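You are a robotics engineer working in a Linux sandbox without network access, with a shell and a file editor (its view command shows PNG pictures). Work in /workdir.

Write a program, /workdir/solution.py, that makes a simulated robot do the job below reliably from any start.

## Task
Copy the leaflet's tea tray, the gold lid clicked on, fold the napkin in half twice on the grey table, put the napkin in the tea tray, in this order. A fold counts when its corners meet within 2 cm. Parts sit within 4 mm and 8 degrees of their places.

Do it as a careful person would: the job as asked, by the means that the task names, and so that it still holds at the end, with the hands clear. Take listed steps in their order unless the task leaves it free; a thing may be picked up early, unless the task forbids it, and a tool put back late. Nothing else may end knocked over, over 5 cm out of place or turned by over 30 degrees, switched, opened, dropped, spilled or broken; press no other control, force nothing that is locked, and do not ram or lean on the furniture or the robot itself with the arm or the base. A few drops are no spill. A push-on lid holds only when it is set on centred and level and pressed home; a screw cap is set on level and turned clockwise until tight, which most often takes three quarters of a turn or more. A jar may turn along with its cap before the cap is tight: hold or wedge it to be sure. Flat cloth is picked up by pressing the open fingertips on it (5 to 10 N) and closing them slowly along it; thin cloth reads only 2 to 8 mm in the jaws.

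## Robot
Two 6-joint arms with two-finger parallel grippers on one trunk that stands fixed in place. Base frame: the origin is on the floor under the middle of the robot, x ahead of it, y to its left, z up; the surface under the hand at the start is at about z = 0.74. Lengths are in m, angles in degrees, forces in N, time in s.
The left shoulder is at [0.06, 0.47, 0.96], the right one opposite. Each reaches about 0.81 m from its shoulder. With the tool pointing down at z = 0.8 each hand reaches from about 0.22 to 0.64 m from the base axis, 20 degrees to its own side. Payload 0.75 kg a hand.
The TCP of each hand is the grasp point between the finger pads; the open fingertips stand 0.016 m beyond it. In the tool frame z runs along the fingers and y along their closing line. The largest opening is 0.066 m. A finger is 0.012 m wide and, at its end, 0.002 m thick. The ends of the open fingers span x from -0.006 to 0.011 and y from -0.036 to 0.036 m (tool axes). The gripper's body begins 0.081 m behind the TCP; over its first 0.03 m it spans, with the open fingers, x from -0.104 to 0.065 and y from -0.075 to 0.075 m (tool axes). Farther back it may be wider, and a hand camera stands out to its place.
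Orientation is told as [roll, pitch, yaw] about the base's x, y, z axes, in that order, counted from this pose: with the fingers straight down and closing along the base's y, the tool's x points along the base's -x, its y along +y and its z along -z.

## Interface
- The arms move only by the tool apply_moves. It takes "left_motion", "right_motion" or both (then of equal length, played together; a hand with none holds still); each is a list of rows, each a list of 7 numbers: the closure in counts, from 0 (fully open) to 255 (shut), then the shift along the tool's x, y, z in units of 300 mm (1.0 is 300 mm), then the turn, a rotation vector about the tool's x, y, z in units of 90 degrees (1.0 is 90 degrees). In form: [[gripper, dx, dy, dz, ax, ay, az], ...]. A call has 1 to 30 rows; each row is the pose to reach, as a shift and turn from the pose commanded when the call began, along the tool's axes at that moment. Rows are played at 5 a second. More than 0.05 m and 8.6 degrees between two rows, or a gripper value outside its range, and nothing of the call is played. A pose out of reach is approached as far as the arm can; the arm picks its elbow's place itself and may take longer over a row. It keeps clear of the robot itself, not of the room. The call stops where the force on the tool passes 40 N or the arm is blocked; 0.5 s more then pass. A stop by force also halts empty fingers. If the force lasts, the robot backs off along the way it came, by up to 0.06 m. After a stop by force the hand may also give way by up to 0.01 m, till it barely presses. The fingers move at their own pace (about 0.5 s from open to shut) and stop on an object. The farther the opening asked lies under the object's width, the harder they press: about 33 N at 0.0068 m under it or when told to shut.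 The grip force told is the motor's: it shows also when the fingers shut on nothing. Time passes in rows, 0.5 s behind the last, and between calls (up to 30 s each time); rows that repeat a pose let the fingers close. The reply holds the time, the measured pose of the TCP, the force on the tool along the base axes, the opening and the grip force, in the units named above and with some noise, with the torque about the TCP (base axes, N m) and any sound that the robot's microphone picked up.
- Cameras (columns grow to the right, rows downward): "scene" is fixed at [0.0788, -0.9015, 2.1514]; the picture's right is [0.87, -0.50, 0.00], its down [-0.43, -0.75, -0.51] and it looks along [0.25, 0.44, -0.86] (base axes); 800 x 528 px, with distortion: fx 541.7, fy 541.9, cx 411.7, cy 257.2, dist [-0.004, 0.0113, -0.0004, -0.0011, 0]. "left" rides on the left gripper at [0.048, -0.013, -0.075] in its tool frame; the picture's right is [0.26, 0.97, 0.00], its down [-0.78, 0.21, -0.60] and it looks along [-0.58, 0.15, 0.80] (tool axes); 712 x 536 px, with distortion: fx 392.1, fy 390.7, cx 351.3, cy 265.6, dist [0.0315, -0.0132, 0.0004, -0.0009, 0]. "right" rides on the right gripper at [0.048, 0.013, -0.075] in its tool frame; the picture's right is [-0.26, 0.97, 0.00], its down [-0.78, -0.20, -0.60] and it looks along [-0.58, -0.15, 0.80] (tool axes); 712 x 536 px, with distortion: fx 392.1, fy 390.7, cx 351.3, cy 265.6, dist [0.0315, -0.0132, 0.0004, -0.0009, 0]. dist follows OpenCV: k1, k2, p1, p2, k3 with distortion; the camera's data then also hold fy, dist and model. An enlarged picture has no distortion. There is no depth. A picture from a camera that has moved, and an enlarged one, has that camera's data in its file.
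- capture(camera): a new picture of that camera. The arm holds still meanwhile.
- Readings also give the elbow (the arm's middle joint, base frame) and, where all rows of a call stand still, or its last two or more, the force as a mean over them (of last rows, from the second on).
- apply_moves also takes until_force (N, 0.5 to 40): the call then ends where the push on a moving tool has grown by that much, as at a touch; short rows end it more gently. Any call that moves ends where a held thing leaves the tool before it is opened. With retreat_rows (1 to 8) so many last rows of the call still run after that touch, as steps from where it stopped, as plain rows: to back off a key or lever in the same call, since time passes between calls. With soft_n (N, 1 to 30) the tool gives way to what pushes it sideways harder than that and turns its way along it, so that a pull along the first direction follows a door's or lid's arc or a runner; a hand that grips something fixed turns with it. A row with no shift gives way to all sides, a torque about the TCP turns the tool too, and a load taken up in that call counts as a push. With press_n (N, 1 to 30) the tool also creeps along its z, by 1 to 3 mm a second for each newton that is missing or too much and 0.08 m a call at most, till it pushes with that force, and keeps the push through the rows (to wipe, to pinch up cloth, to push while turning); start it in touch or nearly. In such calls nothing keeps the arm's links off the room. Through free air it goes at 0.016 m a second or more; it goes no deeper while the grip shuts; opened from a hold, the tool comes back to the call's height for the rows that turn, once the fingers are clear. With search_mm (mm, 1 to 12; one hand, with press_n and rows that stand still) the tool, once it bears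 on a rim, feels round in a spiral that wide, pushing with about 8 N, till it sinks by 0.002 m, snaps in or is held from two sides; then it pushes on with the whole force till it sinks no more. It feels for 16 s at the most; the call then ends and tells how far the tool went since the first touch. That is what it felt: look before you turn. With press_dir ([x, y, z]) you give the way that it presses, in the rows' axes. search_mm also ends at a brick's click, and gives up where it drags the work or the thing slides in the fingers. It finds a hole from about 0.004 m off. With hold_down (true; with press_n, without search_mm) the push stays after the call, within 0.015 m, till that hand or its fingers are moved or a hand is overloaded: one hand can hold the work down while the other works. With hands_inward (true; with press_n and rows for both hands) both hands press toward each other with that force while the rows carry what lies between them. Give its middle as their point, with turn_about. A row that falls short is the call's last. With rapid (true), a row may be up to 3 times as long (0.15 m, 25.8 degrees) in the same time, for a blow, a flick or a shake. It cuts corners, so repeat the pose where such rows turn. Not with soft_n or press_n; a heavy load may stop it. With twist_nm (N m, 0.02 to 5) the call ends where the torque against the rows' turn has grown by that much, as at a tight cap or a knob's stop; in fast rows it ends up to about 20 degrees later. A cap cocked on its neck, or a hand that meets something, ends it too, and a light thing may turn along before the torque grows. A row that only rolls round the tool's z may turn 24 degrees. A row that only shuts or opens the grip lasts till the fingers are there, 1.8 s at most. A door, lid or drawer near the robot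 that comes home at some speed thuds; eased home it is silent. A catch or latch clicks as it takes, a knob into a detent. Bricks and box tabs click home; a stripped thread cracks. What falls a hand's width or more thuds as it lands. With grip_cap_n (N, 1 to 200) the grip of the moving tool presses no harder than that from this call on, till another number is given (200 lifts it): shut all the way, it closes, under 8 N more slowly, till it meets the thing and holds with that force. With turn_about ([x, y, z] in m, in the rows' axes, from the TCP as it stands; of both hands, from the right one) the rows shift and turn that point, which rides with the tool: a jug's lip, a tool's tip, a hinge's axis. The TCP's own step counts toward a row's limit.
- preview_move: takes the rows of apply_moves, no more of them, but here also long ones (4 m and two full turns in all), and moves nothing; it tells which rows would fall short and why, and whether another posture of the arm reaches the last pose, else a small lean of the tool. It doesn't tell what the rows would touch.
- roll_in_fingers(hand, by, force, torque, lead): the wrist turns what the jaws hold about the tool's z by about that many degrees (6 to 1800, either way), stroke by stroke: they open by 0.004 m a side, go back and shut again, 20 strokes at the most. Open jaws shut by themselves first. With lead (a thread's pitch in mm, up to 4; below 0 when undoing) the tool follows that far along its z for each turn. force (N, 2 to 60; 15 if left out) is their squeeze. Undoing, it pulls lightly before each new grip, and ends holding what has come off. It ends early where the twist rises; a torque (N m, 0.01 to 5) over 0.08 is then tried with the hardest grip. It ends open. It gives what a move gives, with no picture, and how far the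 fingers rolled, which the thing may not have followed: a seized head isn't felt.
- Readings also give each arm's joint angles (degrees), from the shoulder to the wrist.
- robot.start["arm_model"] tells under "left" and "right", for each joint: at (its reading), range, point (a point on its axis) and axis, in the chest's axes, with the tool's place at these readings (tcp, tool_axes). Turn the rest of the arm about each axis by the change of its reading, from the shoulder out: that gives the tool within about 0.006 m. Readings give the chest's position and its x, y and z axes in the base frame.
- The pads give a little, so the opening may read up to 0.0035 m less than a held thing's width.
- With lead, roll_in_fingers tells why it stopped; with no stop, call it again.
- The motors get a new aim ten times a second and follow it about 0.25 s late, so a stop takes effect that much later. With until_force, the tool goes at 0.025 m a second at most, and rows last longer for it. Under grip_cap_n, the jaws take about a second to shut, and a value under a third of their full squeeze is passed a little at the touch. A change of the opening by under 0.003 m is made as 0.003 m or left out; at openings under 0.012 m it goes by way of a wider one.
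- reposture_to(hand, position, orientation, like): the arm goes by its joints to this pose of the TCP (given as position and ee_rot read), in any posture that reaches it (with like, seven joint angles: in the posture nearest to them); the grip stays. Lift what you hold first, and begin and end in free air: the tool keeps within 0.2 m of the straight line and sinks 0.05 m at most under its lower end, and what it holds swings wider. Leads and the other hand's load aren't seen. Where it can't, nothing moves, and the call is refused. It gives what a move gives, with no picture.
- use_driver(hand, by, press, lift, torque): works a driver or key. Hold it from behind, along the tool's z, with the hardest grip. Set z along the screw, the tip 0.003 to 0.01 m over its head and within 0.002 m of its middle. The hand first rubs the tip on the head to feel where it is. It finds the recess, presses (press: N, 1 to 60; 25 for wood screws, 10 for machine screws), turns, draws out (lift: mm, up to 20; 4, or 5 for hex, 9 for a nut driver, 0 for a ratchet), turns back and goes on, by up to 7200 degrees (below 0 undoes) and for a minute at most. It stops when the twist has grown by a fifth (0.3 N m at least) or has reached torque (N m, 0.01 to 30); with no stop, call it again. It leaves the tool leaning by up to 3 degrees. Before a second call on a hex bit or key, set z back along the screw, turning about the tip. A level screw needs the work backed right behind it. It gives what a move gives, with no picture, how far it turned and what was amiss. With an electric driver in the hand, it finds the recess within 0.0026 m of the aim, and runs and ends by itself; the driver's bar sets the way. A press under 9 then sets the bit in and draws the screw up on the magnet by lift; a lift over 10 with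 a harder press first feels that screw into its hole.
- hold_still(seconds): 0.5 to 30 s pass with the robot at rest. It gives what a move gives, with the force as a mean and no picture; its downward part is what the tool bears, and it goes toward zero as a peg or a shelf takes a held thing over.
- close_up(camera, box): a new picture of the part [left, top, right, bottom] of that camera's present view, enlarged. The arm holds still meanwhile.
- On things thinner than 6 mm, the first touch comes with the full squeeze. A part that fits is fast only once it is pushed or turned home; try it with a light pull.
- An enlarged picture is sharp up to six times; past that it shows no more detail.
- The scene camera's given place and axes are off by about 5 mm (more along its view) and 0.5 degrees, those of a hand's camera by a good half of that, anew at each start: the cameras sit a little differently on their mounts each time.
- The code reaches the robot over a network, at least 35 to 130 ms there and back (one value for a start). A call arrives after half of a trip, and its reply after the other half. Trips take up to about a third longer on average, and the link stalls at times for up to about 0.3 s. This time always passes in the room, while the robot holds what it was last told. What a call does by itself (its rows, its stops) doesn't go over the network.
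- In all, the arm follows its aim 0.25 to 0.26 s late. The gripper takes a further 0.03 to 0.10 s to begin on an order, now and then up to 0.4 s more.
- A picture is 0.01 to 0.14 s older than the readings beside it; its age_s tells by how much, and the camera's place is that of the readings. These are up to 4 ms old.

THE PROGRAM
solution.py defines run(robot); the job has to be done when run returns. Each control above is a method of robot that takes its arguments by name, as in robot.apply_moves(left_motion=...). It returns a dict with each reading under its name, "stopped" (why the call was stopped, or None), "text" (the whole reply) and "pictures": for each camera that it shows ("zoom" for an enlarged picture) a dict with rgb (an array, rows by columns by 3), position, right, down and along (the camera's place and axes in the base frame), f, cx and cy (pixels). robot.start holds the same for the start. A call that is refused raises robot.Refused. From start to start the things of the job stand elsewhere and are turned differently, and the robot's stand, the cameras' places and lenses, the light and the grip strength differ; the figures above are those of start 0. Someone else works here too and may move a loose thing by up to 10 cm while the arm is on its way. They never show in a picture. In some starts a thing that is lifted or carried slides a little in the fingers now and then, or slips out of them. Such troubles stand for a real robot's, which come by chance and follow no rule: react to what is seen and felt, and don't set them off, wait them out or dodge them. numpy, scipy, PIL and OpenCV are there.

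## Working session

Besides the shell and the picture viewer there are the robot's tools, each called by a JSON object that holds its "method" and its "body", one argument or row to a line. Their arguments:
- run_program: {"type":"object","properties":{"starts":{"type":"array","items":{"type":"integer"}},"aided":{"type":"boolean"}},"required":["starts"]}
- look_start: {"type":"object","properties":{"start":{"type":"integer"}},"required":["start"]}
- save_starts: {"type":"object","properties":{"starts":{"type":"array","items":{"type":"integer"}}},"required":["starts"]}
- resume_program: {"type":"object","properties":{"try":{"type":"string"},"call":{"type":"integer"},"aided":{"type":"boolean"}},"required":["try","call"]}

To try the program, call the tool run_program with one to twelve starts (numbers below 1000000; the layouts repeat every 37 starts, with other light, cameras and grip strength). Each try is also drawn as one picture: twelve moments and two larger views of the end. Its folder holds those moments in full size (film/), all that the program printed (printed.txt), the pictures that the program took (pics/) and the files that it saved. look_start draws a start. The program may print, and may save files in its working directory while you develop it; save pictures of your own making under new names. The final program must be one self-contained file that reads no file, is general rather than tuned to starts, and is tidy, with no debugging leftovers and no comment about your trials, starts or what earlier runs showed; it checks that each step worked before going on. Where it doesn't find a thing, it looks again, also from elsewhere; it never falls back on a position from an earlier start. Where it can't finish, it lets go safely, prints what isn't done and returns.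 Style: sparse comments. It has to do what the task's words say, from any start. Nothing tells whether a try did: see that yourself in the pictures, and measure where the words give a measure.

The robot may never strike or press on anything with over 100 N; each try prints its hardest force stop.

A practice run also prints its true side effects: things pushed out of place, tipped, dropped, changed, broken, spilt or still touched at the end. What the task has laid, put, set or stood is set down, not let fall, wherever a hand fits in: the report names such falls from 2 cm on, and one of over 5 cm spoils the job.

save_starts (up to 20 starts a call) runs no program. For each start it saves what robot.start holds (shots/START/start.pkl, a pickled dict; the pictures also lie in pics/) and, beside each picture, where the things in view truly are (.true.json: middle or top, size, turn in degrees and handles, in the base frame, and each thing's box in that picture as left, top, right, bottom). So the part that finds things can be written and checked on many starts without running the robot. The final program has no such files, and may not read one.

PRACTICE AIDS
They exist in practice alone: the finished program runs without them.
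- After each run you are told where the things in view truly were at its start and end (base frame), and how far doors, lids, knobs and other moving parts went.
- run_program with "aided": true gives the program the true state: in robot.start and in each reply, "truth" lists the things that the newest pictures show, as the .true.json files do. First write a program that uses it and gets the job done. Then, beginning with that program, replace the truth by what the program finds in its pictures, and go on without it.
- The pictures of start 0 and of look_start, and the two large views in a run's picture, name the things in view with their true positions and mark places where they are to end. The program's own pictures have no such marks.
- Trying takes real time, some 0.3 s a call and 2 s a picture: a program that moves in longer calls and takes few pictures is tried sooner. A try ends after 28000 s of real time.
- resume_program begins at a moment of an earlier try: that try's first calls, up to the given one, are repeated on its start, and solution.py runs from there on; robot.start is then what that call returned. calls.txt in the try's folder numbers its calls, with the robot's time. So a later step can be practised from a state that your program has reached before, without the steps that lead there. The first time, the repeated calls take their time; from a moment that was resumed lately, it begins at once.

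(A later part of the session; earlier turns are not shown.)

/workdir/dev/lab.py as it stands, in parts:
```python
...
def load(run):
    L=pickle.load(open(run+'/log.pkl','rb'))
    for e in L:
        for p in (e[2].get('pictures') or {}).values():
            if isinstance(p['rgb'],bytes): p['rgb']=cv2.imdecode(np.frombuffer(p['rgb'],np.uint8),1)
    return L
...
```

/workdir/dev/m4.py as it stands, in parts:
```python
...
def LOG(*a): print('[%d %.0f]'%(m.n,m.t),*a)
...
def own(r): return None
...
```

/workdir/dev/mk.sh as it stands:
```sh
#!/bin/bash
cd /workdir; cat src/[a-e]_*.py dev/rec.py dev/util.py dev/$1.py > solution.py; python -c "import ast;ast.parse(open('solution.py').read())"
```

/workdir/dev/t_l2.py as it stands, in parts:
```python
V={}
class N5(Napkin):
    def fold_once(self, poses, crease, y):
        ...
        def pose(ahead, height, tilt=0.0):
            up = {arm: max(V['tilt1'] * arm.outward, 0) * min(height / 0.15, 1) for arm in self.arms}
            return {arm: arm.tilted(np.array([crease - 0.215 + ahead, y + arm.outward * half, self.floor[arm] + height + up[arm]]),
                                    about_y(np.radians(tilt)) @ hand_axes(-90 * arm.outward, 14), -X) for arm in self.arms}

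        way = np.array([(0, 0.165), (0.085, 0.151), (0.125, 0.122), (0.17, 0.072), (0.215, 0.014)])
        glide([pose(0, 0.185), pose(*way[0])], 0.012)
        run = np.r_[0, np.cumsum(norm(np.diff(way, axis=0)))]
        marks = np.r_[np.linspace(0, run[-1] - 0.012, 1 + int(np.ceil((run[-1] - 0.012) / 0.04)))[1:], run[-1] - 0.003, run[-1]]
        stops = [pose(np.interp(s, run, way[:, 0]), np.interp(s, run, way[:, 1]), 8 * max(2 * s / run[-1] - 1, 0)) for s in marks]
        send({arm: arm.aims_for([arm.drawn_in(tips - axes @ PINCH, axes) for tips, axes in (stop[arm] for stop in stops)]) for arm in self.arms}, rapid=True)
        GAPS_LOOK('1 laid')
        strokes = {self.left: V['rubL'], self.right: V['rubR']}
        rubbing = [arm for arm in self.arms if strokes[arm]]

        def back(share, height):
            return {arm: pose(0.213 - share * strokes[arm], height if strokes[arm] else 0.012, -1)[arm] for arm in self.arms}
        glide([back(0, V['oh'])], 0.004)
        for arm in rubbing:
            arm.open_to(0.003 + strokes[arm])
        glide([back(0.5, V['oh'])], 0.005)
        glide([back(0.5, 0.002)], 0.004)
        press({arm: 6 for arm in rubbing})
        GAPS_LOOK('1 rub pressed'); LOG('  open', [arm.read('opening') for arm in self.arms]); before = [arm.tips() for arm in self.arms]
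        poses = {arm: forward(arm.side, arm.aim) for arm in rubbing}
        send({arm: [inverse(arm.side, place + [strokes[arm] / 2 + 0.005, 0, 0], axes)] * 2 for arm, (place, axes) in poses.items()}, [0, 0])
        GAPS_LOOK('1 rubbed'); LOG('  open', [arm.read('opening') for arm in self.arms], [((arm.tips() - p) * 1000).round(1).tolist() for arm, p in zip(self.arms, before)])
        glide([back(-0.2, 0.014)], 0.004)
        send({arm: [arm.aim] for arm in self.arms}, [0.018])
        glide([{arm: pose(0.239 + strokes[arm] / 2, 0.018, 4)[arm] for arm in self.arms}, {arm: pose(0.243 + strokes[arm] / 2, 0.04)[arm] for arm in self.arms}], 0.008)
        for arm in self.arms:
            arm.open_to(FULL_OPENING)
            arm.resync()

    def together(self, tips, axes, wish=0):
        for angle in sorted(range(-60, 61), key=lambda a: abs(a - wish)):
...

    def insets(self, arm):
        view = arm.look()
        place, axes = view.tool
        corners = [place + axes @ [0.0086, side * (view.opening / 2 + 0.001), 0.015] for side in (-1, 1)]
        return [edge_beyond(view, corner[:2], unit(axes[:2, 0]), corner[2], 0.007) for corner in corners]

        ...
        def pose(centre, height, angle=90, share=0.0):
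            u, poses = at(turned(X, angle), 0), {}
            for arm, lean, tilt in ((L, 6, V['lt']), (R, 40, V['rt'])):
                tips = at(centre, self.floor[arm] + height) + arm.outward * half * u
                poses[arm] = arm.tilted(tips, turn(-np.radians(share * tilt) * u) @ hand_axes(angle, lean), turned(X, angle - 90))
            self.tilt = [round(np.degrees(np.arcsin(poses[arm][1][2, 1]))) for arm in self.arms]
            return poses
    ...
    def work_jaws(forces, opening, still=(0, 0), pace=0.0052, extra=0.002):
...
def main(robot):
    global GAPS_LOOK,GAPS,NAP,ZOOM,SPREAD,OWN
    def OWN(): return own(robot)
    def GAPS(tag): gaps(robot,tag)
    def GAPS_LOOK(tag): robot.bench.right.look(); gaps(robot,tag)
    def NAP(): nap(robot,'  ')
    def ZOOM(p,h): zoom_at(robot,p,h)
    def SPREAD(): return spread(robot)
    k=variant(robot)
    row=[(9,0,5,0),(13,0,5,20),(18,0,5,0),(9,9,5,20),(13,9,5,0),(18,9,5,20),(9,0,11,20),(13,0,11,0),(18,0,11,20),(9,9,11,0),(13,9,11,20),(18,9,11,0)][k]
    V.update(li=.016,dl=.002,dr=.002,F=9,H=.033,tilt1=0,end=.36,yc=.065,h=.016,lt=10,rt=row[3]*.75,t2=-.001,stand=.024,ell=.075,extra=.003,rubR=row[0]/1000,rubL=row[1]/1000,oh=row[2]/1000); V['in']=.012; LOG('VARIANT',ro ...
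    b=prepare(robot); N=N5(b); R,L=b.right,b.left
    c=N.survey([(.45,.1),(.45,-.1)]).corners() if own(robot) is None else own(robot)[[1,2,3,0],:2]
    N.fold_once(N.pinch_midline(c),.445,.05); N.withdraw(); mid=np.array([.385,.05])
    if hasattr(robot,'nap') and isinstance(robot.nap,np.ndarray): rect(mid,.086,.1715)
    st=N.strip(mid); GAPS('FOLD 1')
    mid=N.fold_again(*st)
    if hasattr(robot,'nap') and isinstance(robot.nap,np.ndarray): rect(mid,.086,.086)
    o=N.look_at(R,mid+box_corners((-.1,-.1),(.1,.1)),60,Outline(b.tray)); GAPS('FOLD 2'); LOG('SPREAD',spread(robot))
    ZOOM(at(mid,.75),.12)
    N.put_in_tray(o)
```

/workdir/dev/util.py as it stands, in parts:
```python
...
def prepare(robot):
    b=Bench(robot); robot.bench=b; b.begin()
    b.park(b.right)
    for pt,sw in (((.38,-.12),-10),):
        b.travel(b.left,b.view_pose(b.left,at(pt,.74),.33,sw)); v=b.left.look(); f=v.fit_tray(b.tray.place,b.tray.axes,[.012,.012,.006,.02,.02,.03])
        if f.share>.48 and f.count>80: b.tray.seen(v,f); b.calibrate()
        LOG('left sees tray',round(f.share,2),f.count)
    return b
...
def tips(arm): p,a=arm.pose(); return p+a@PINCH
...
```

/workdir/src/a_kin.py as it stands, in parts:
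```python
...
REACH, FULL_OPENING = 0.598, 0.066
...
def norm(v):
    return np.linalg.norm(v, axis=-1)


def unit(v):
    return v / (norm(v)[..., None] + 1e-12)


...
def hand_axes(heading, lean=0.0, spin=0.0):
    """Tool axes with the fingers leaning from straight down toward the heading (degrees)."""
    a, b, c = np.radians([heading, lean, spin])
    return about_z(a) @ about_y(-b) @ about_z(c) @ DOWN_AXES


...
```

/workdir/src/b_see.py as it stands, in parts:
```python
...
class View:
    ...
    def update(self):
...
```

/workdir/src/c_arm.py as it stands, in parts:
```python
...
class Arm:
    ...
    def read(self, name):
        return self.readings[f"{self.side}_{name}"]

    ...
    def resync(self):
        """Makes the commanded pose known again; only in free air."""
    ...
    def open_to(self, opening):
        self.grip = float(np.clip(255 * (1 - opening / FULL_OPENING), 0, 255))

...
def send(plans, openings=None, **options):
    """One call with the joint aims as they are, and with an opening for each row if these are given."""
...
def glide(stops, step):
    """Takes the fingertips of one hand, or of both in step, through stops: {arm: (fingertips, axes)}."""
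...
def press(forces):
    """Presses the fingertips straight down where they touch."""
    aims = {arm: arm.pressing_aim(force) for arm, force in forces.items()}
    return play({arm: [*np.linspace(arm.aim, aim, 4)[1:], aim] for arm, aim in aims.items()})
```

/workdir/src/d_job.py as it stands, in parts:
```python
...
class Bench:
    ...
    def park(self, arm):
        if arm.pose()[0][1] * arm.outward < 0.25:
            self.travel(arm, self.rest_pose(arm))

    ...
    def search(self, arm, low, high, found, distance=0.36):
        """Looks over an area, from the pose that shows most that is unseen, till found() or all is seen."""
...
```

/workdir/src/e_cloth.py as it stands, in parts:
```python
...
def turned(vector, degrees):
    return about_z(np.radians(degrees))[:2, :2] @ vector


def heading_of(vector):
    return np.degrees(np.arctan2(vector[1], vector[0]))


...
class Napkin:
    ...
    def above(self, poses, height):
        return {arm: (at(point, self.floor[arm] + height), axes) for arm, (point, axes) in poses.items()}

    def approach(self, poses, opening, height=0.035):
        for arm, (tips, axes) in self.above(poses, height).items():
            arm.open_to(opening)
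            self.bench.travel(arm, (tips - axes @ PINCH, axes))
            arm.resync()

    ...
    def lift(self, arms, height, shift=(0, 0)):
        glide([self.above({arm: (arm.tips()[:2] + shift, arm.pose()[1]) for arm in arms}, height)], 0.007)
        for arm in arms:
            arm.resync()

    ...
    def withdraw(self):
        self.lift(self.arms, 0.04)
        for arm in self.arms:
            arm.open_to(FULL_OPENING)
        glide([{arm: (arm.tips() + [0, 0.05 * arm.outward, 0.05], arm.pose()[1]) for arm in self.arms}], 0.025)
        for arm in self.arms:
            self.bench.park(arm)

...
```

View /workdir/dev/n089.jpg

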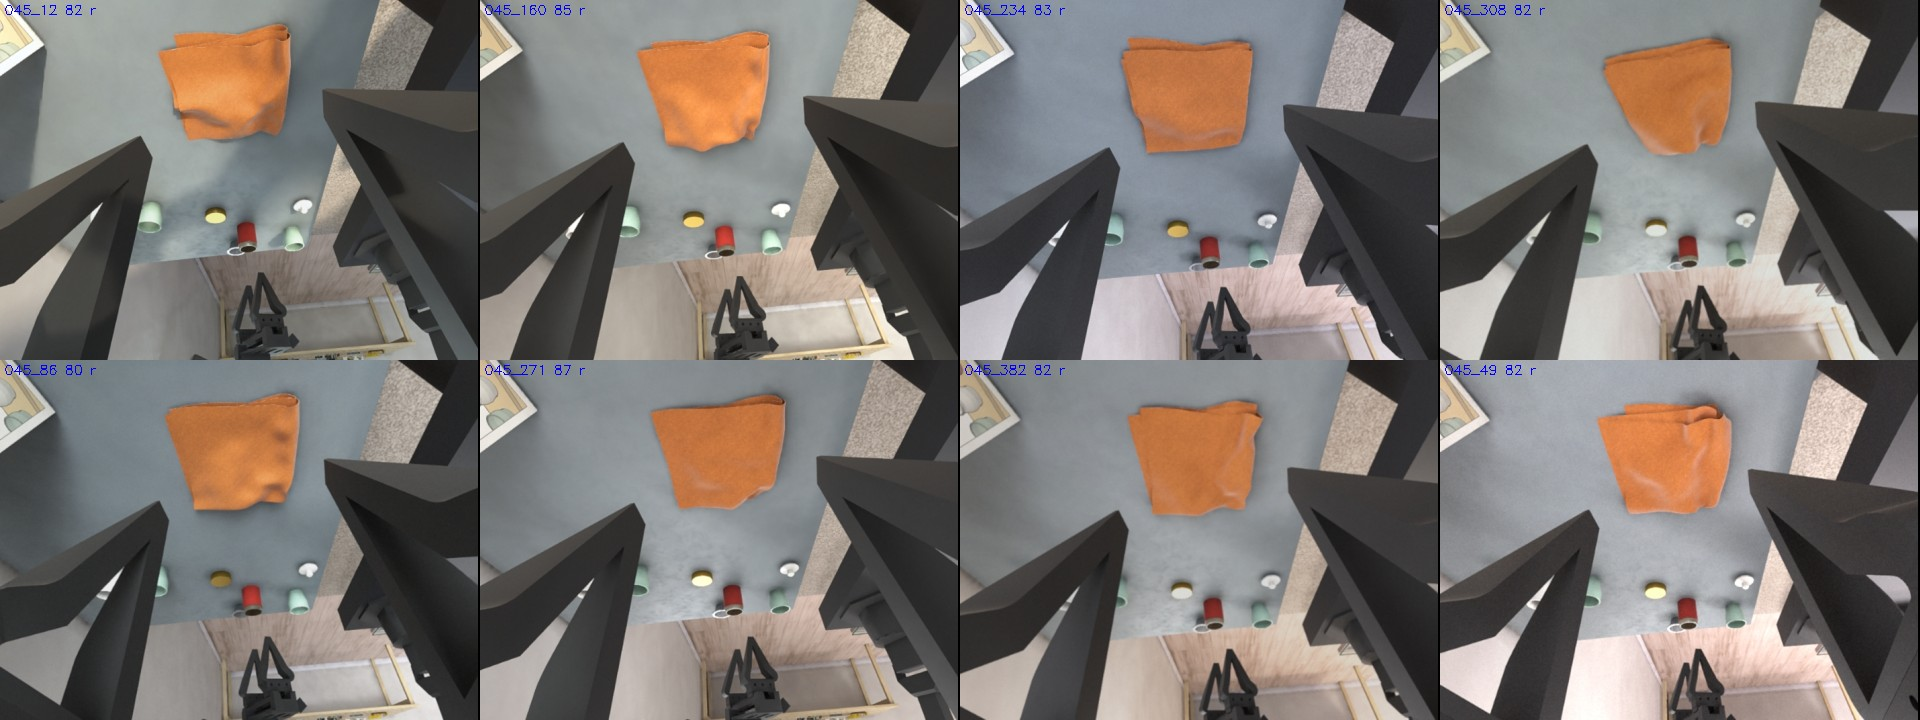

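```bash
cd /workdir; cat > dev/e30.py <<'E'
import re,glob,sys,ast
for run in sys.argv[1:]:
  for f in sorted(glob.glob(f'/workdir/runs/{run}_start*/log.txt')):
    t=open(f).read()
    def g(tag):
        m=re.search(tag+r' GAPS (\[\[.*?\]\])',t); return m and ast.literal_eval(m.group(1))
    ins=re.search(r'inset (.*)',t); v=re.search(r'VARIANT (.*)',t); pr=re.search(r'pressed (\[\[.*)',t); op=re.search(r'2 pinched.*\n.*open (\[.*?\])',t)
    f1,p,h=g('FOLD 1'),g('2 pinched'),g('2 hang0') or g('2 hang'); sp=re.search(r'SPREAD (\d+)',t)
    if f1 and p and h: print(run,f.split('start')[1].split('/')[0].ljust(4),'ins',ins and ins.group(1).ljust(10),'oh',f1[0][:2],f1[1][:2],'len',-p[2][1],-p[3][1],'op',op and op.group(1),'pr',pr and pr.group(1).split('], ')[1],'h',h[0],h[1],'S',sp and sp.group(1))
E
python dev/e30.py 042 043 044 045 | sed 's/, /,/g'
```

```text
042 12   ins 8.6 10.6 yaw 3 oh [8,-6] [5,-6] len 304 302 op [0.0067,0.0043] pr [0.4,3.2]] h [14,-8,-5] [7,32,-6] S 59
042 123  ins 4.2 7.8 yaw 3 oh [4,-9] [8,-8] len 302 302 op [0.0018,0.0077] pr [0.4,2.5]] h [15,-2,-3] [12,5,-21] S 36
042 160  ins -7.4 -0.4 yaw 3 oh [3,-8] [7,-8] len 294 292 op [0.0018,0.0068] pr [0.9,0.5]] h [0,-9,9] [5,3,-1] S 33
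042 197  ins 17.0 18.6 yaw 3 oh [3,-7] [6,-8] len 285 302 op [0.0015,0.0109] pr [0.7,3.8]] h [141,50,-28] [178,-69,-48] S None
042 234  ins 4.2 5.0 yaw 3 oh [8,-5] [7,-6] len 306 304 op [0.0067,0.0019] pr [1.2,3.2]] h [10,-3,-4] [9,7,-5] S 48
042 271  ins 4.2 7.0 yaw 3 oh [5,-8] [9,-7] len 275 300 op [0.0076,0.0059] pr [0.4,1.9]] h [25,-11,-17] [15,2,-22] S 48
042 308  ins 4.2 5.4 yaw 3 oh [6,-7] [5,-6] len 306 307 op [0.0018,0.0043] pr [1.1,3.6]] h [15,-16,-11] [4,8,-18] S None
042 345  ins 0.2 -0.2 yaw 3 oh [4,-7] [4,-8] len 301 303 op [0.0068,0.0051] pr [0.3,2.1]] h [33,-2,-17] [6,26,-16] S 98
042 382  ins 0.2 1.0 yaw 3 oh [3,-6] [5,-8] len 301 326 op [0.0067,0.0022] pr [-1.0,-0.0]] h [128,46,-15] [170,-63,-44] S None
042 419  ins 0.2 1.2 yaw 3 oh [0,-8] [3,-8] len 295 327 op [0.009,0.0018] pr [1.5,4.1]] h [60,63,-13] [168,-51,-51] S None
042 49   ins 15.0 15.4 yaw 3 oh [2,-8] [6,-7] len 300 305 op [0.0077,0.0055] pr [0.5,1.8]] h [16,-4,-7] [6,7,-8] S 51
042 86   ins None None yaw 3 oh [4,-7] [8,-6] len 292 301 op [0.0065,0.0031] pr [1.4,2.4]] h [2,-5,2] [1,16,-12] S None
043 12   ins 10.2 12.6  oh [4,-6] [6,-7] len 301 304 op [0.007,0.0043] pr [1.1,2.5]] h [10,-3,-4] [7,4,-6] S 42
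043 123  ins 15.0 16.2  oh [3,-7] [5,-8] len 317 319 op [0.0018,0.0] pr [1.2,3.4]] h [25,10,0] [12,-5,0] S 108
043 160  ins 10.2 11.4  oh [2,-7] [5,-7] len 305 302 op [0.0018,0.005] pr [1.0,2.9]] h [12,-2,-3] [-2,1,-4] S 16
043 197  ins 9.4 11.8   oh [2,-8] [6,-8] len 304 304 op [0.0065,0.0025] pr [1.7,3.8]] h [15,-16,-3] [2,5,-6] S 30
043 234  ins 14.6 10.6  oh [45,7] [8,9] len 303 322 op [0.0019,0.0055] pr [1.1,2.8]] h [104,39,-27] [173,0,-30] S 212
043 271  ins 15.8 18.2  oh [4,-8] [9,-7] len 295 310 op [0.0067,0.0042] pr [0.8,4.6]] h [5,-2,4] [-7,-1,0] S 59
043 308  ins 9.0 8.6    oh [4,-8] [7,-8] len 289 301 op [0.005,0.0022] pr [0.9,1.5]] h [-11,-6,11] [14,0,-20] S 111
043 345  ins 10.6 11.8  oh [3,-8] [4,-8] len 305 302 op [0.0065,0.0056] pr [0.6,4.0]] h [8,0,-2] [0,2,-5] S 21
043 382  ins 15.4 17.4  oh [4,-7] [6,-8] len 299 301 op [0.0112,0.0067] pr [1.2,4.5]] h [1,0,-3] [13,4,-23] S 79
043 419  ins 15.4 13.4  oh [44,7] [9,9] len 290 311 op [0.0084,0.0043] pr [0.8,2.1]] h [108,10,-53] [57,5,-28] S 133
043 49   ins 11.0 12.6  oh [6,-8] [5,-7] len 302 302 op [0.0062,0.0048] pr [0.6,3.5]] h [14,0,-4] [3,8,-9] S 21
043 86   ins 15.4 17.4  oh [5,-7] [7,-8] len 318 320 op [0.0071,0.0] pr [1.0,1.6]] h [6,-1,0] [72,-19,0] S 112
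044 12   ins 10.2 12.2  oh [4,-7] [5,-7] len 298 287 op [0.002,0.0035] pr [0.3,1.9]] h [72,28,-32] [84,-5,-39] S 113
044 123  ins 11.4 11.0  oh [4,-9] [5,-9] len 301 296 op [0.0041,0.0022] pr [1.0,2.3]] h [27,1,-19] [-1,11,-12] S 39
044 160  ins 9.8 11.8   oh [6,-7] [6,-6] len 303 302 op [0.0068,0.0047] pr [1.3,3.5]] h [9,-1,-2] [1,1,-9] S 25
044 197  ins 9.8 11.0   oh [6,-7] [5,-8] len 304 303 op [0.0062,0.0056] pr [1.0,2.5]] h [15,0,-3] [2,6,-10] S 27
044 234  ins 10.6 13.4  oh [3,-7] [7,-8] len 299 301 op [0.006,0.0043] pr [0.8,1.9]] h [2,-3,-4] [10,9,-10] S 32
044 271  ins 11.8 13.0  oh [3,-8] [7,-7] len 298 303 op [0.0062,0.0028] pr [1.3,2.9]] h [13,-2,-9] [10,8,-10] S 38
044 308  ins 9.8 11.0   oh [5,-8] [5,-7] len 304 302 op [0.005,0.004] pr [1.4,4.7]] h [12,-2,-1] [0,7,-6] S 32
044 345  ins 10.6 11.4  oh [6,-7] [5,-7] len 303 304 op [0.0032,0.0044] pr [0.7,3.7]] h [13,-1,-1] [-2,1,-5] S 22
044 382  ins 9.8 13.4   oh [4,-8] [7,-8] len 295 304 op [0.0059,0.0022] pr [0.8,3.9]] h [4,-1,2] [20,7,-37] S 34
044 419  ins 9.4 10.6   oh [3,-7] [4,-7] len 308 299 op [0.0066,0.0] pr [0.7,2.3]] h [0,6,-1] [14,-30,0] S 74
044 49   ins 6.2 10.6   oh [2,-7] [5,-8] len 291 294 op [0.0024,0.0044] pr [0.8,2.7]] h [-18,3,9] [25,1,-18] S 25
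044 86   ins 10.6 12.6  oh [3,-8] [9,-8] len 300 303 op [0.0065,0.0041] pr [1.1,3.7]] h [11,1,-5] [8,5,-13] S 27
045 12   ins 11.0 11.8  oh [4,-7] [6,-6] len 304 302 op [0.0041,0.0049] pr [0.9,3.4]] h [8,-1,-4] [0,0,-7] S 31
045 123  ins 11.8 11.4  oh [3,-8] [4,-7] len 301 292 op [0.0052,0.0042] pr [1.1,3.2]] h [152,60,-34] [91,-22,-40] S 201
045 160  ins 11.0 12.2  oh [3,-10] [6,-8] len 300 302 op [0.0043,0.0032] pr [0.4,1.4]] h [14,-1,-5] [1,-2,-12] S 24
045 197  ins 12.2 13.0  oh [5,-9] [6,-8] len 306 306 op [0.0065,0.0028] pr [1.1,2.2]] h [148,35,-32] [149,-22,-45] S 204
045 234  ins 9.4 12.6   oh [3,-8] [5,-9] len 306 302 op [0.0043,0.0048] pr [1.9,2.7]] h [10,-1,-5] [8,1,-9] S 29
045 271  ins 9.8 11.4   oh [8,-7] [5,-7] len 304 301 op [0.0059,0.0031] pr [0.9,2.4]] h [11,-3,-3] [3,0,-1] S 31
045 308  ins 10.6 13.8  oh [6,-6] [4,-5] len 303 302 op [0.0022,0.005] pr [1.6,3.4]] h [3,-1,-5] [8,11,-7] S 19
045 345  ins 11.4 12.6  oh [3,-10] [6,-8] len 298 282 op [0.0037,0.0023] pr [0.1,1.5]] h [14,-20,15] [13,15,-25] S 55
045 382  ins 8.6 11.0   oh [-2,-14] [6,-15] len 282 299 op [0.0017,0.0025] pr [1.3,1.4]] h [17,1,-7] [7,-4,-20] S 28
045 419  ins 11.8 13.0  oh [3,-8] [6,-6] len 303 297 op [0.0064,0.0043] pr [1.0,1.5]] h [94,32,-31] [185,-28,-42] S 235
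045 49   ins 13.0 13.4  oh [3,-7] [4,-6] len 298 291 op [0.0051,0.0044] pr [0.8,1.2]] h [3,-9,9] [-3,11,-16] S 42
045 86   ins 10.6 11.8  oh [3,-8] [6,-8] len 303 303 op [0.0068,0.0037] pr [1.1,2.3]] h [12,-1,-4] [8,0,-14] S 28
```

```bash
cd /workdir; cat > dev/e31.py <<'E'
import re,glob,sys,ast,pickle,numpy as np
for run in sys.argv[1:]:
  for f in sorted(glob.glob(f'/workdir/runs/{run}_start*/log.txt')):
    t=open(f).read(); L=pickle.load(open(f[:-3]+'pkl','rb'))
    def K(tag):
        m=re.search(r'\[(\d+) \d+\] '+tag+' GAPS',t)
        if not m: return None
        n=int(m.group(1)); k=None
        for name,kw,d,l in L:
            if name!='mark' and d['n']<=n:
                for x in d.get('truth') or []:
                    if x['name']=='napkin' and 'own_corners' in x: k=np.array(x['own_corners'])*1000
        return k
    a,b=K('FOLD 1'),K('2 pinched'); sp=re.search(r'SPREAD (\d+)',t); ins=re.search(r'inset (.*)',t)
    if a is None or b is None: continue
    u=a[0]-a[1]; u/=np.linalg.norm(u); d=(b-a)@u
    h=re.search(r'2 hang0? GAPS (\[\[.*?\]\])',t); h=ast.literal_eval(h.group(1))
    print(run,f.split('start')[1].split('/')[0].ljust(4),'ins',ins.group(1).ljust(10),'moves k0 %4.0f k1 %4.0f | k3 %4.0f k2 %4.0f'%(d[0],d[1],d[3],d[2]),'| top %4.1f bot %4.1f'%((d[0]+d[1])/2,(d[2]+d[3])/2),'h',h[0],h[1],'S',sp and sp.group(1))
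E
python dev/e31.py 043 044 045 | sed 's/, /,/g'; grep -h "length\|bulge" runs/045_start*/log.txt | cut -d' ' -f3- | paste - - - 
```

```text
043 12   ins 10.2 12.6  moves k0  -21 k1   21 | k3  -18 k2   22 | top  0.1 bot  2.1 h [10,-3,-4] [7,4,-6] S 42
043 123  ins 15.0 16.2  moves k0    7 k1   32 | k3    7 k2   31 | top 19.3 bot 18.8 h [25,10,0] [12,-5,0] S 108
043 160  ins 10.2 11.4  moves k0  -16 k1   23 | k3  -16 k2   26 | top  3.5 bot  5.0 h [12,-2,-3] [-2,1,-4] S 16
043 197  ins 9.4 11.8   moves k0  -20 k1   20 | k3  -16 k2   24 | top -0.0 bot  4.0 h [15,-16,-3] [2,5,-6] S 30
043 234  ins 14.6 10.6  moves k0  -15 k1   27 | k3   -4 k2   17 | top  6.2 bot  6.7 h [104,39,-27] [173,0,-30] S 212
043 271  ins 15.8 18.2  moves k0  -17 k1   32 | k3  -11 k2   22 | top  7.5 bot  5.5 h [5,-2,4] [-7,-1,0] S 59
043 308  ins 9.0 8.6    moves k0  -24 k1   31 | k3  -22 k2   21 | top  3.5 bot -0.5 h [-11,-6,11] [14,0,-20] S 111
043 345  ins 10.6 11.8  moves k0  -16 k1   22 | k3  -13 k2   28 | top  3.0 bot  7.5 h [8,0,-2] [0,2,-5] S 21
043 382  ins 15.4 17.4  moves k0  -18 k1   26 | k3  -15 k2   28 | top  4.2 bot  6.6 h [1,0,-3] [13,4,-23] S 79
043 419  ins 15.4 13.4  moves k0  -29 k1   25 | k3  -12 k2   20 | top -2.1 bot  4.1 h [108,10,-53] [57,5,-28] S 133
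043 49   ins 11.0 12.6  moves k0  -19 k1   23 | k3  -18 k2   23 | top  2.0 bot  2.4 h [14,0,-4] [3,8,-9] S 21
043 86   ins 15.4 17.4  moves k0    6 k1   30 | k3    6 k2   29 | top 17.9 bot 17.3 h [6,-1,0] [72,-19,0] S 112
044 12   ins 10.2 12.2  moves k0  -26 k1   20 | k3  -30 k2   27 | top -3.1 bot -1.7 h [72,28,-32] [84,-5,-39] S 113
044 123  ins 11.4 11.0  moves k0  -21 k1   22 | k3  -21 k2   27 | top  0.4 bot  2.9 h [27,1,-19] [-1,11,-12] S 39
044 160  ins 9.8 11.8   moves k0  -17 k1   24 | k3  -16 k2   25 | top  3.4 bot  4.3 h [9,-1,-2] [1,1,-9] S 25
044 197  ins 9.8 11.0   moves k0  -18 k1   21 | k3  -19 k2   22 | top  1.5 bot  1.4 h [15,0,-3] [2,6,-10] S 27
044 234  ins 10.6 13.4  moves k0  -20 k1   24 | k3  -17 k2   26 | top  2.1 bot  4.6 h [2,-3,-4] [10,9,-10] S 32
044 271  ins 11.8 13.0  moves k0  -20 k1   26 | k3  -14 k2   26 | top  3.1 bot  6.1 h [13,-2,-9] [10,8,-10] S 38
044 308  ins 9.8 11.0   moves k0  -17 k1   23 | k3  -13 k2   28 | top  3.0 bot  7.5 h [12,-2,-1] [0,7,-6] S 32
044 345  ins 10.6 11.4  moves k0  -18 k1   23 | k3  -15 k2   25 | top  2.4 bot  5.0 h [13,-1,-1] [-2,1,-5] S 22
044 382  ins 9.8 13.4   moves k0  -23 k1   26 | k3  -14 k2   26 | top  1.4 bot  5.9 h [4,-1,2] [20,7,-37] S 34
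044 419  ins 9.4 10.6   moves k0  -21 k1   14 | k3  -27 k2   17 | top -3.4 bot -5.1 h [0,6,-1] [14,-30,0] S 74
044 49   ins 6.2 10.6   moves k0  -20 k1   32 | k3  -19 k2   31 | top  6.0 bot  6.1 h [-18,3,9] [25,1,-18] S 25
044 86   ins 10.6 12.6  moves k0  -21 k1   23 | k3  -17 k2   24 | top  1.0 bot  3.5 h [11,1,-5] [8,5,-13] S 27
045 12   ins 11.0 11.8  moves k0  -17 k1   22 | k3  -15 k2   25 | top  2.5 bot  5.0 h [8,-1,-4] [0,0,-7] S 31
045 123  ins 11.8 11.4  moves k0  -19 k1   24 | k3  -23 k2   28 | top  2.4 bot  2.3 h [152,60,-34] [91,-22,-40] S 201
045 160  ins 11.0 12.2  moves k0  -22 k1   22 | k3  -18 k2   22 | top -0.1 bot  1.9 h [14,-1,-5] [1,-2,-12] S 24
045 197  ins 12.2 13.0  moves k0  -11 k1   27 | k3  -12 k2   25 | top  8.0 bot  6.4 h [148,35,-32] [149,-22,-45] S 204
045 234  ins 9.4 12.6   moves k0  -18 k1   18 | k3  -18 k2   23 | top -0.0 bot  2.5 h [10,-1,-5] [8,1,-9] S 29
045 271  ins 9.8 11.4   moves k0  -19 k1   18 | k3  -17 k2   24 | top -0.6 bot  3.7 h [11,-3,-3] [3,0,-1] S 31
045 308  ins 10.6 13.8  moves k0  -18 k1   23 | k3  -14 k2   27 | top  2.7 bot  6.7 h [3,-1,-5] [8,11,-7] S 19
045 345  ins 11.4 12.6  moves k0  -28 k1   18 | k3  -40 k2   21 | top -5.2 bot -9.3 h [14,-20,15] [13,15,-25] S 55
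045 382  ins 8.6 11.0   moves k0  -31 k1   29 | k3  -18 k2   26 | top -0.8 bot  3.6 h [17,1,-7] [7,-4,-20] S 28
045 419  ins 11.8 13.0  moves k0  -16 k1   25 | k3  -22 k2   23 | top  4.5 bot  0.4 h [94,32,-31] [185,-28,-42] S 235
045 49   ins 13.0 13.4  moves k0  -22 k1   24 | k3  -28 k2   24 | top  0.9 bot -2.2 h [3,-9,9] [-3,11,-16] S 42
045 86   ins 10.6 11.8  moves k0  -20 k1   20 | k3  -18 k2   22 | top  0.0 bot  2.0 h [12,-1,-4] [8,0,-14] S 28
  length -1 346	  length 1 338	  bulge 5.8 crease 4.1 width 170 skew -3.9
  length -1 346	  length 1 340	  bulge 8.9 crease 5.0 width 170 skew -7.7
  length -1 348	  length 1 340	  bulge 7.0 crease 6.0 width 168 skew -7.7
  length -1 348	  length 1 340	  bulge 8.9 crease 5.0 width 168 skew -6.7
  length -1 346	  length 1 340	  bulge 9.0 crease 7.0 width 168 skew -5.0
  length -1 346	  length 1 338	  bulge 8.6 crease 7.0 width 170 skew -6.4
  length -1 344	  length 1 338	  bulge 5.2 crease 5.7 width 167 skew -5.3
  length -1 348	  length 1 340	  bulge 8.0 crease 6.0 width 170 skew -6.0
  length -1 355	  length 1 342	  bulge 12.2 crease 7.5 width 167 skew -5.2
  length -1 346	  length 1 340	  bulge 5.7 crease 1.5 width 170 skew -3.4
  length -1 348	  length 1 338	  bulge 10.0 crease 7.0 width 170 skew -6.0
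  length -1 348	  length 1 338	  bulge 9.9 crease 5.0 width 170 skew -6.0
```

```bash
cd /workdir; python - <<'E'
s=open('dev/t_l2.py').read(); k2=open('dev/t_k2.py').read()
a=s.index("        GAPS_LOOK('1 laid')"); b=s.index("        for arm in self.arms:\n            arm.open_to(FULL_OPENING)\n            arm.resync()\n\n    def together")
s=s[:a]+"""        send({arm: [arm.aim] for arm in self.arms}, [0.018])
        glide([pose(0.239, 0.018, 8), pose(0.243, 0.04)], 0.008)
"""+s[b:]
s=s.replace("    def insets(self, arm):","""    def inch(self, kind, a, b, closing, force, k):
        arm = self.right
        along = unit(k[0] + k[3] - k[1] - k[2]); across = turned(along, -90); corner = (k[1] + k[2]) / 2
        if kind == 'b':
            point = corner + a * across + b * along
            axes = hand_axes(heading_of(across), 12)
        else:
            point = corner + (0.172 - a) * across + b * along
            axes = hand_axes(heading_of(along), 14)
        poses = {arm: (point, axes)}
        self.approach(poses, 0.05, 0.035)
        glide([self.above(poses, 0.009), self.above(poses, 0.002)], 0.008)
        press({arm: force})
        self.work_jaws({arm: force}, 0.05 - closing)
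        GAPS_LOOK('  inch closed'); LOG('  open', arm.read('opening'))
        self.lift([arm], 0.04)
        GAPS_LOOK('INCH %s %d %d %d %d' % (kind, a * 1000, b * 1000, closing * 1000, force))

    def insets(self, arm):""")
a=s.index("    row=[(9,0,5,0)"); b=s.index("    b=prepare(robot)")
s=s[:a]+"""    row=[('b',30,38,14,6),('b',30,38,22,6),('b',60,38,14,6),('b',60,38,22,6),('b',30,38,18,3),('b',45,55,18,10),('a',40,35,14,6),('a',40,35,22,6),('a',25,35,14,6),('a',25,35,22,6),('a',40,70,18,6),('a',55,35,18,6)][k]
    V.update(li=.016,dl=.002,dr=.001,F=9,H=.033,tilt1=0,end=.36,yc=.065,h=.016,lt=10,rt=16,t2=-.001,stand=.024,ell=.075,extra=.003); V['in']=.011; LOG('VARIANT',row)
"""+s[b:]
s=s.replace("N.withdraw(); mid=np.array([.385,.05])\n","""N.lift(N.arms,.05); mid=np.array([.385,.05])
    glide([{L:(L.tips()+[0,.05,.05],L.pose()[1])}],.025); b.park(L); GAPS_LOOK('STRIP')
    for r in (row,('a',40,35,18,6) if row[0]=='b' else ('b',40,38,18,6),row):
        kk=own(robot)
        if kk is None: kk=np.c_[[[.3,.22],[.3,-.12],[.3,-.12],[.3,.22]],[0]*4]
        elif (kk[0]+kk[1]-kk[2]-kk[3])[1]/2<.0025: break
        N.inch(r[0],r[1]/1000,r[2]/1000,r[3]/1000,r[4],kk[:,:2])
    R.open_to(FULL_OPENING)
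""")
open('dev/t_m2.py','w').write(s)
E
K=1 python dev/m4.py 49 t_m2 2>&1 | grep -v "^Q5" | head -30;K=7 python dev/m4.py 49 t_m2 2>&1 | grep -v "^Q5" | head -14; dev/mk.sh t_m2
```

```text
[0 0] VARIANT ('b', 30, 38, 22, 6)
[13 21] left sees tray 0.84 446
[26 41]   corners left [[0.0, -2.0], [-2.0, -2.0]]
[28 44]   corners right [[-2.0, -2.0], [0.0, 0.0]]
[36 64] PINCH 1 [(0.002, np.float64(0.7386)), (0.002, np.float64(0.7386))]
[45 101] STRIP [[473.0, 263.0, 839.0], [473.0, -113.0, 789.0]] [0, 0]
[50 111]   inch closed [[473.0, 263.0, 839.0], [325.0, -89.0, 741.0]] [0, 11]
[50 111]   open 0.028000000000000004
[52 113] INCH b 30 38 22 6 [[473.0, 263.0, 839.0], [325.0, -89.0, 779.0]] [0, 11]
[57 122]   inch closed [[473.0, 263.0, 839.0], [425.0, -93.0, 741.0]] [0, -1]
[57 122]   open 0.032
[59 124] INCH a 40 35 18 6 [[473.0, 263.0, 839.0], [425.0, -93.0, 779.0]] [0, -1]
[64 134]   inch closed [[473.0, 263.0, 839.0], [325.0, -89.0, 741.0]] [0, 11]
[64 134]   open 0.028000000000000004
[66 136] INCH b 30 38 22 6 [[473.0, 263.0, 839.0], [325.0, -89.0, 779.0]] [0, 11]
[71 145]   length -1 340
[71 145]   length 1 342
[71 145]   bulge -0.9 crease -3.0 width 172 skew 1.7
[71 145] FOLD 1 [[344.0, 110.0, 1055.0], [417.0, -331.0, 935.0]] [-10, 0]
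[74 153]   edge seen 2.2
[80 163]   inset 9.8 5.0
[80 163]   pressed [[-5.8, 5.4], [-4.0, -11.0]]
[82 168] 2 pinched [[446.0, 62.0, 740.0], [307.0, 40.0, 743.0]] [4, 39]
[82 168]   open [0.002, 0.002] [[-9.8, 9.2], [-4.0, -10.9]]
[85 174] 2 raised [[446.0, 51.0, 784.0], [307.0, 52.0, 784.0]] [6, 40]
[85 174]   open [0.002, 0.002]
[87 182] 2 hang0 [[446.0, 71.0, 929.0], [307.0, 71.0, 929.0]] [6, 40]
[87 182]   open [0.002, 0.002] [0, 0]
[89 202] 2 hang1 [[575.0, 135.0, 905.0], [575.0, -5.0, 905.0]] [17, 12]
[90 206] 2 laid [[360.0, 135.0, 755.0], [360.0, -5.0, 755.0]] [10, 12]
[0 0] VARIANT ('a', 40, 35, 22, 6)
[13 21] left sees tray 0.84 446
[26 41]   corners left [[0.0, -2.0], [-2.0, -2.0]]
[28 44]   corners right [[-2.0, -2.0], [0.0, 0.0]]
[36 64] PINCH 1 [(0.002, np.float64(0.7386)), (0.002, np.float64(0.7386))]
[45 101] STRIP [[473.0, 263.0, 839.0], [473.0, -113.0, 789.0]] [0, 0]
[50 108]   inch closed [[473.0, 263.0, 839.0], [424.0, -93.0, 741.0]] [0, -1]
[50 108]   open 0.028000000000000004
[52 111] INCH a 40 35 22 6 [[473.0, 263.0, 839.0], [424.0, -93.0, 779.0]] [0, -1]
[57 120]   inch closed [[473.0, 263.0, 839.0], [335.0, -89.0, 741.0]] [0, 11]
[57 120]   open 0.032
[59 122] INCH b 40 38 18 6 [[473.0, 263.0, 839.0], [335.0, -89.0, 779.0]] [0, 11]
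[64 131]   inch closed [[473.0, 263.0, 839.0], [424.0, -93.0, 741.0]] [0, -1]
[64 131]   open 0.028000000000000004
```

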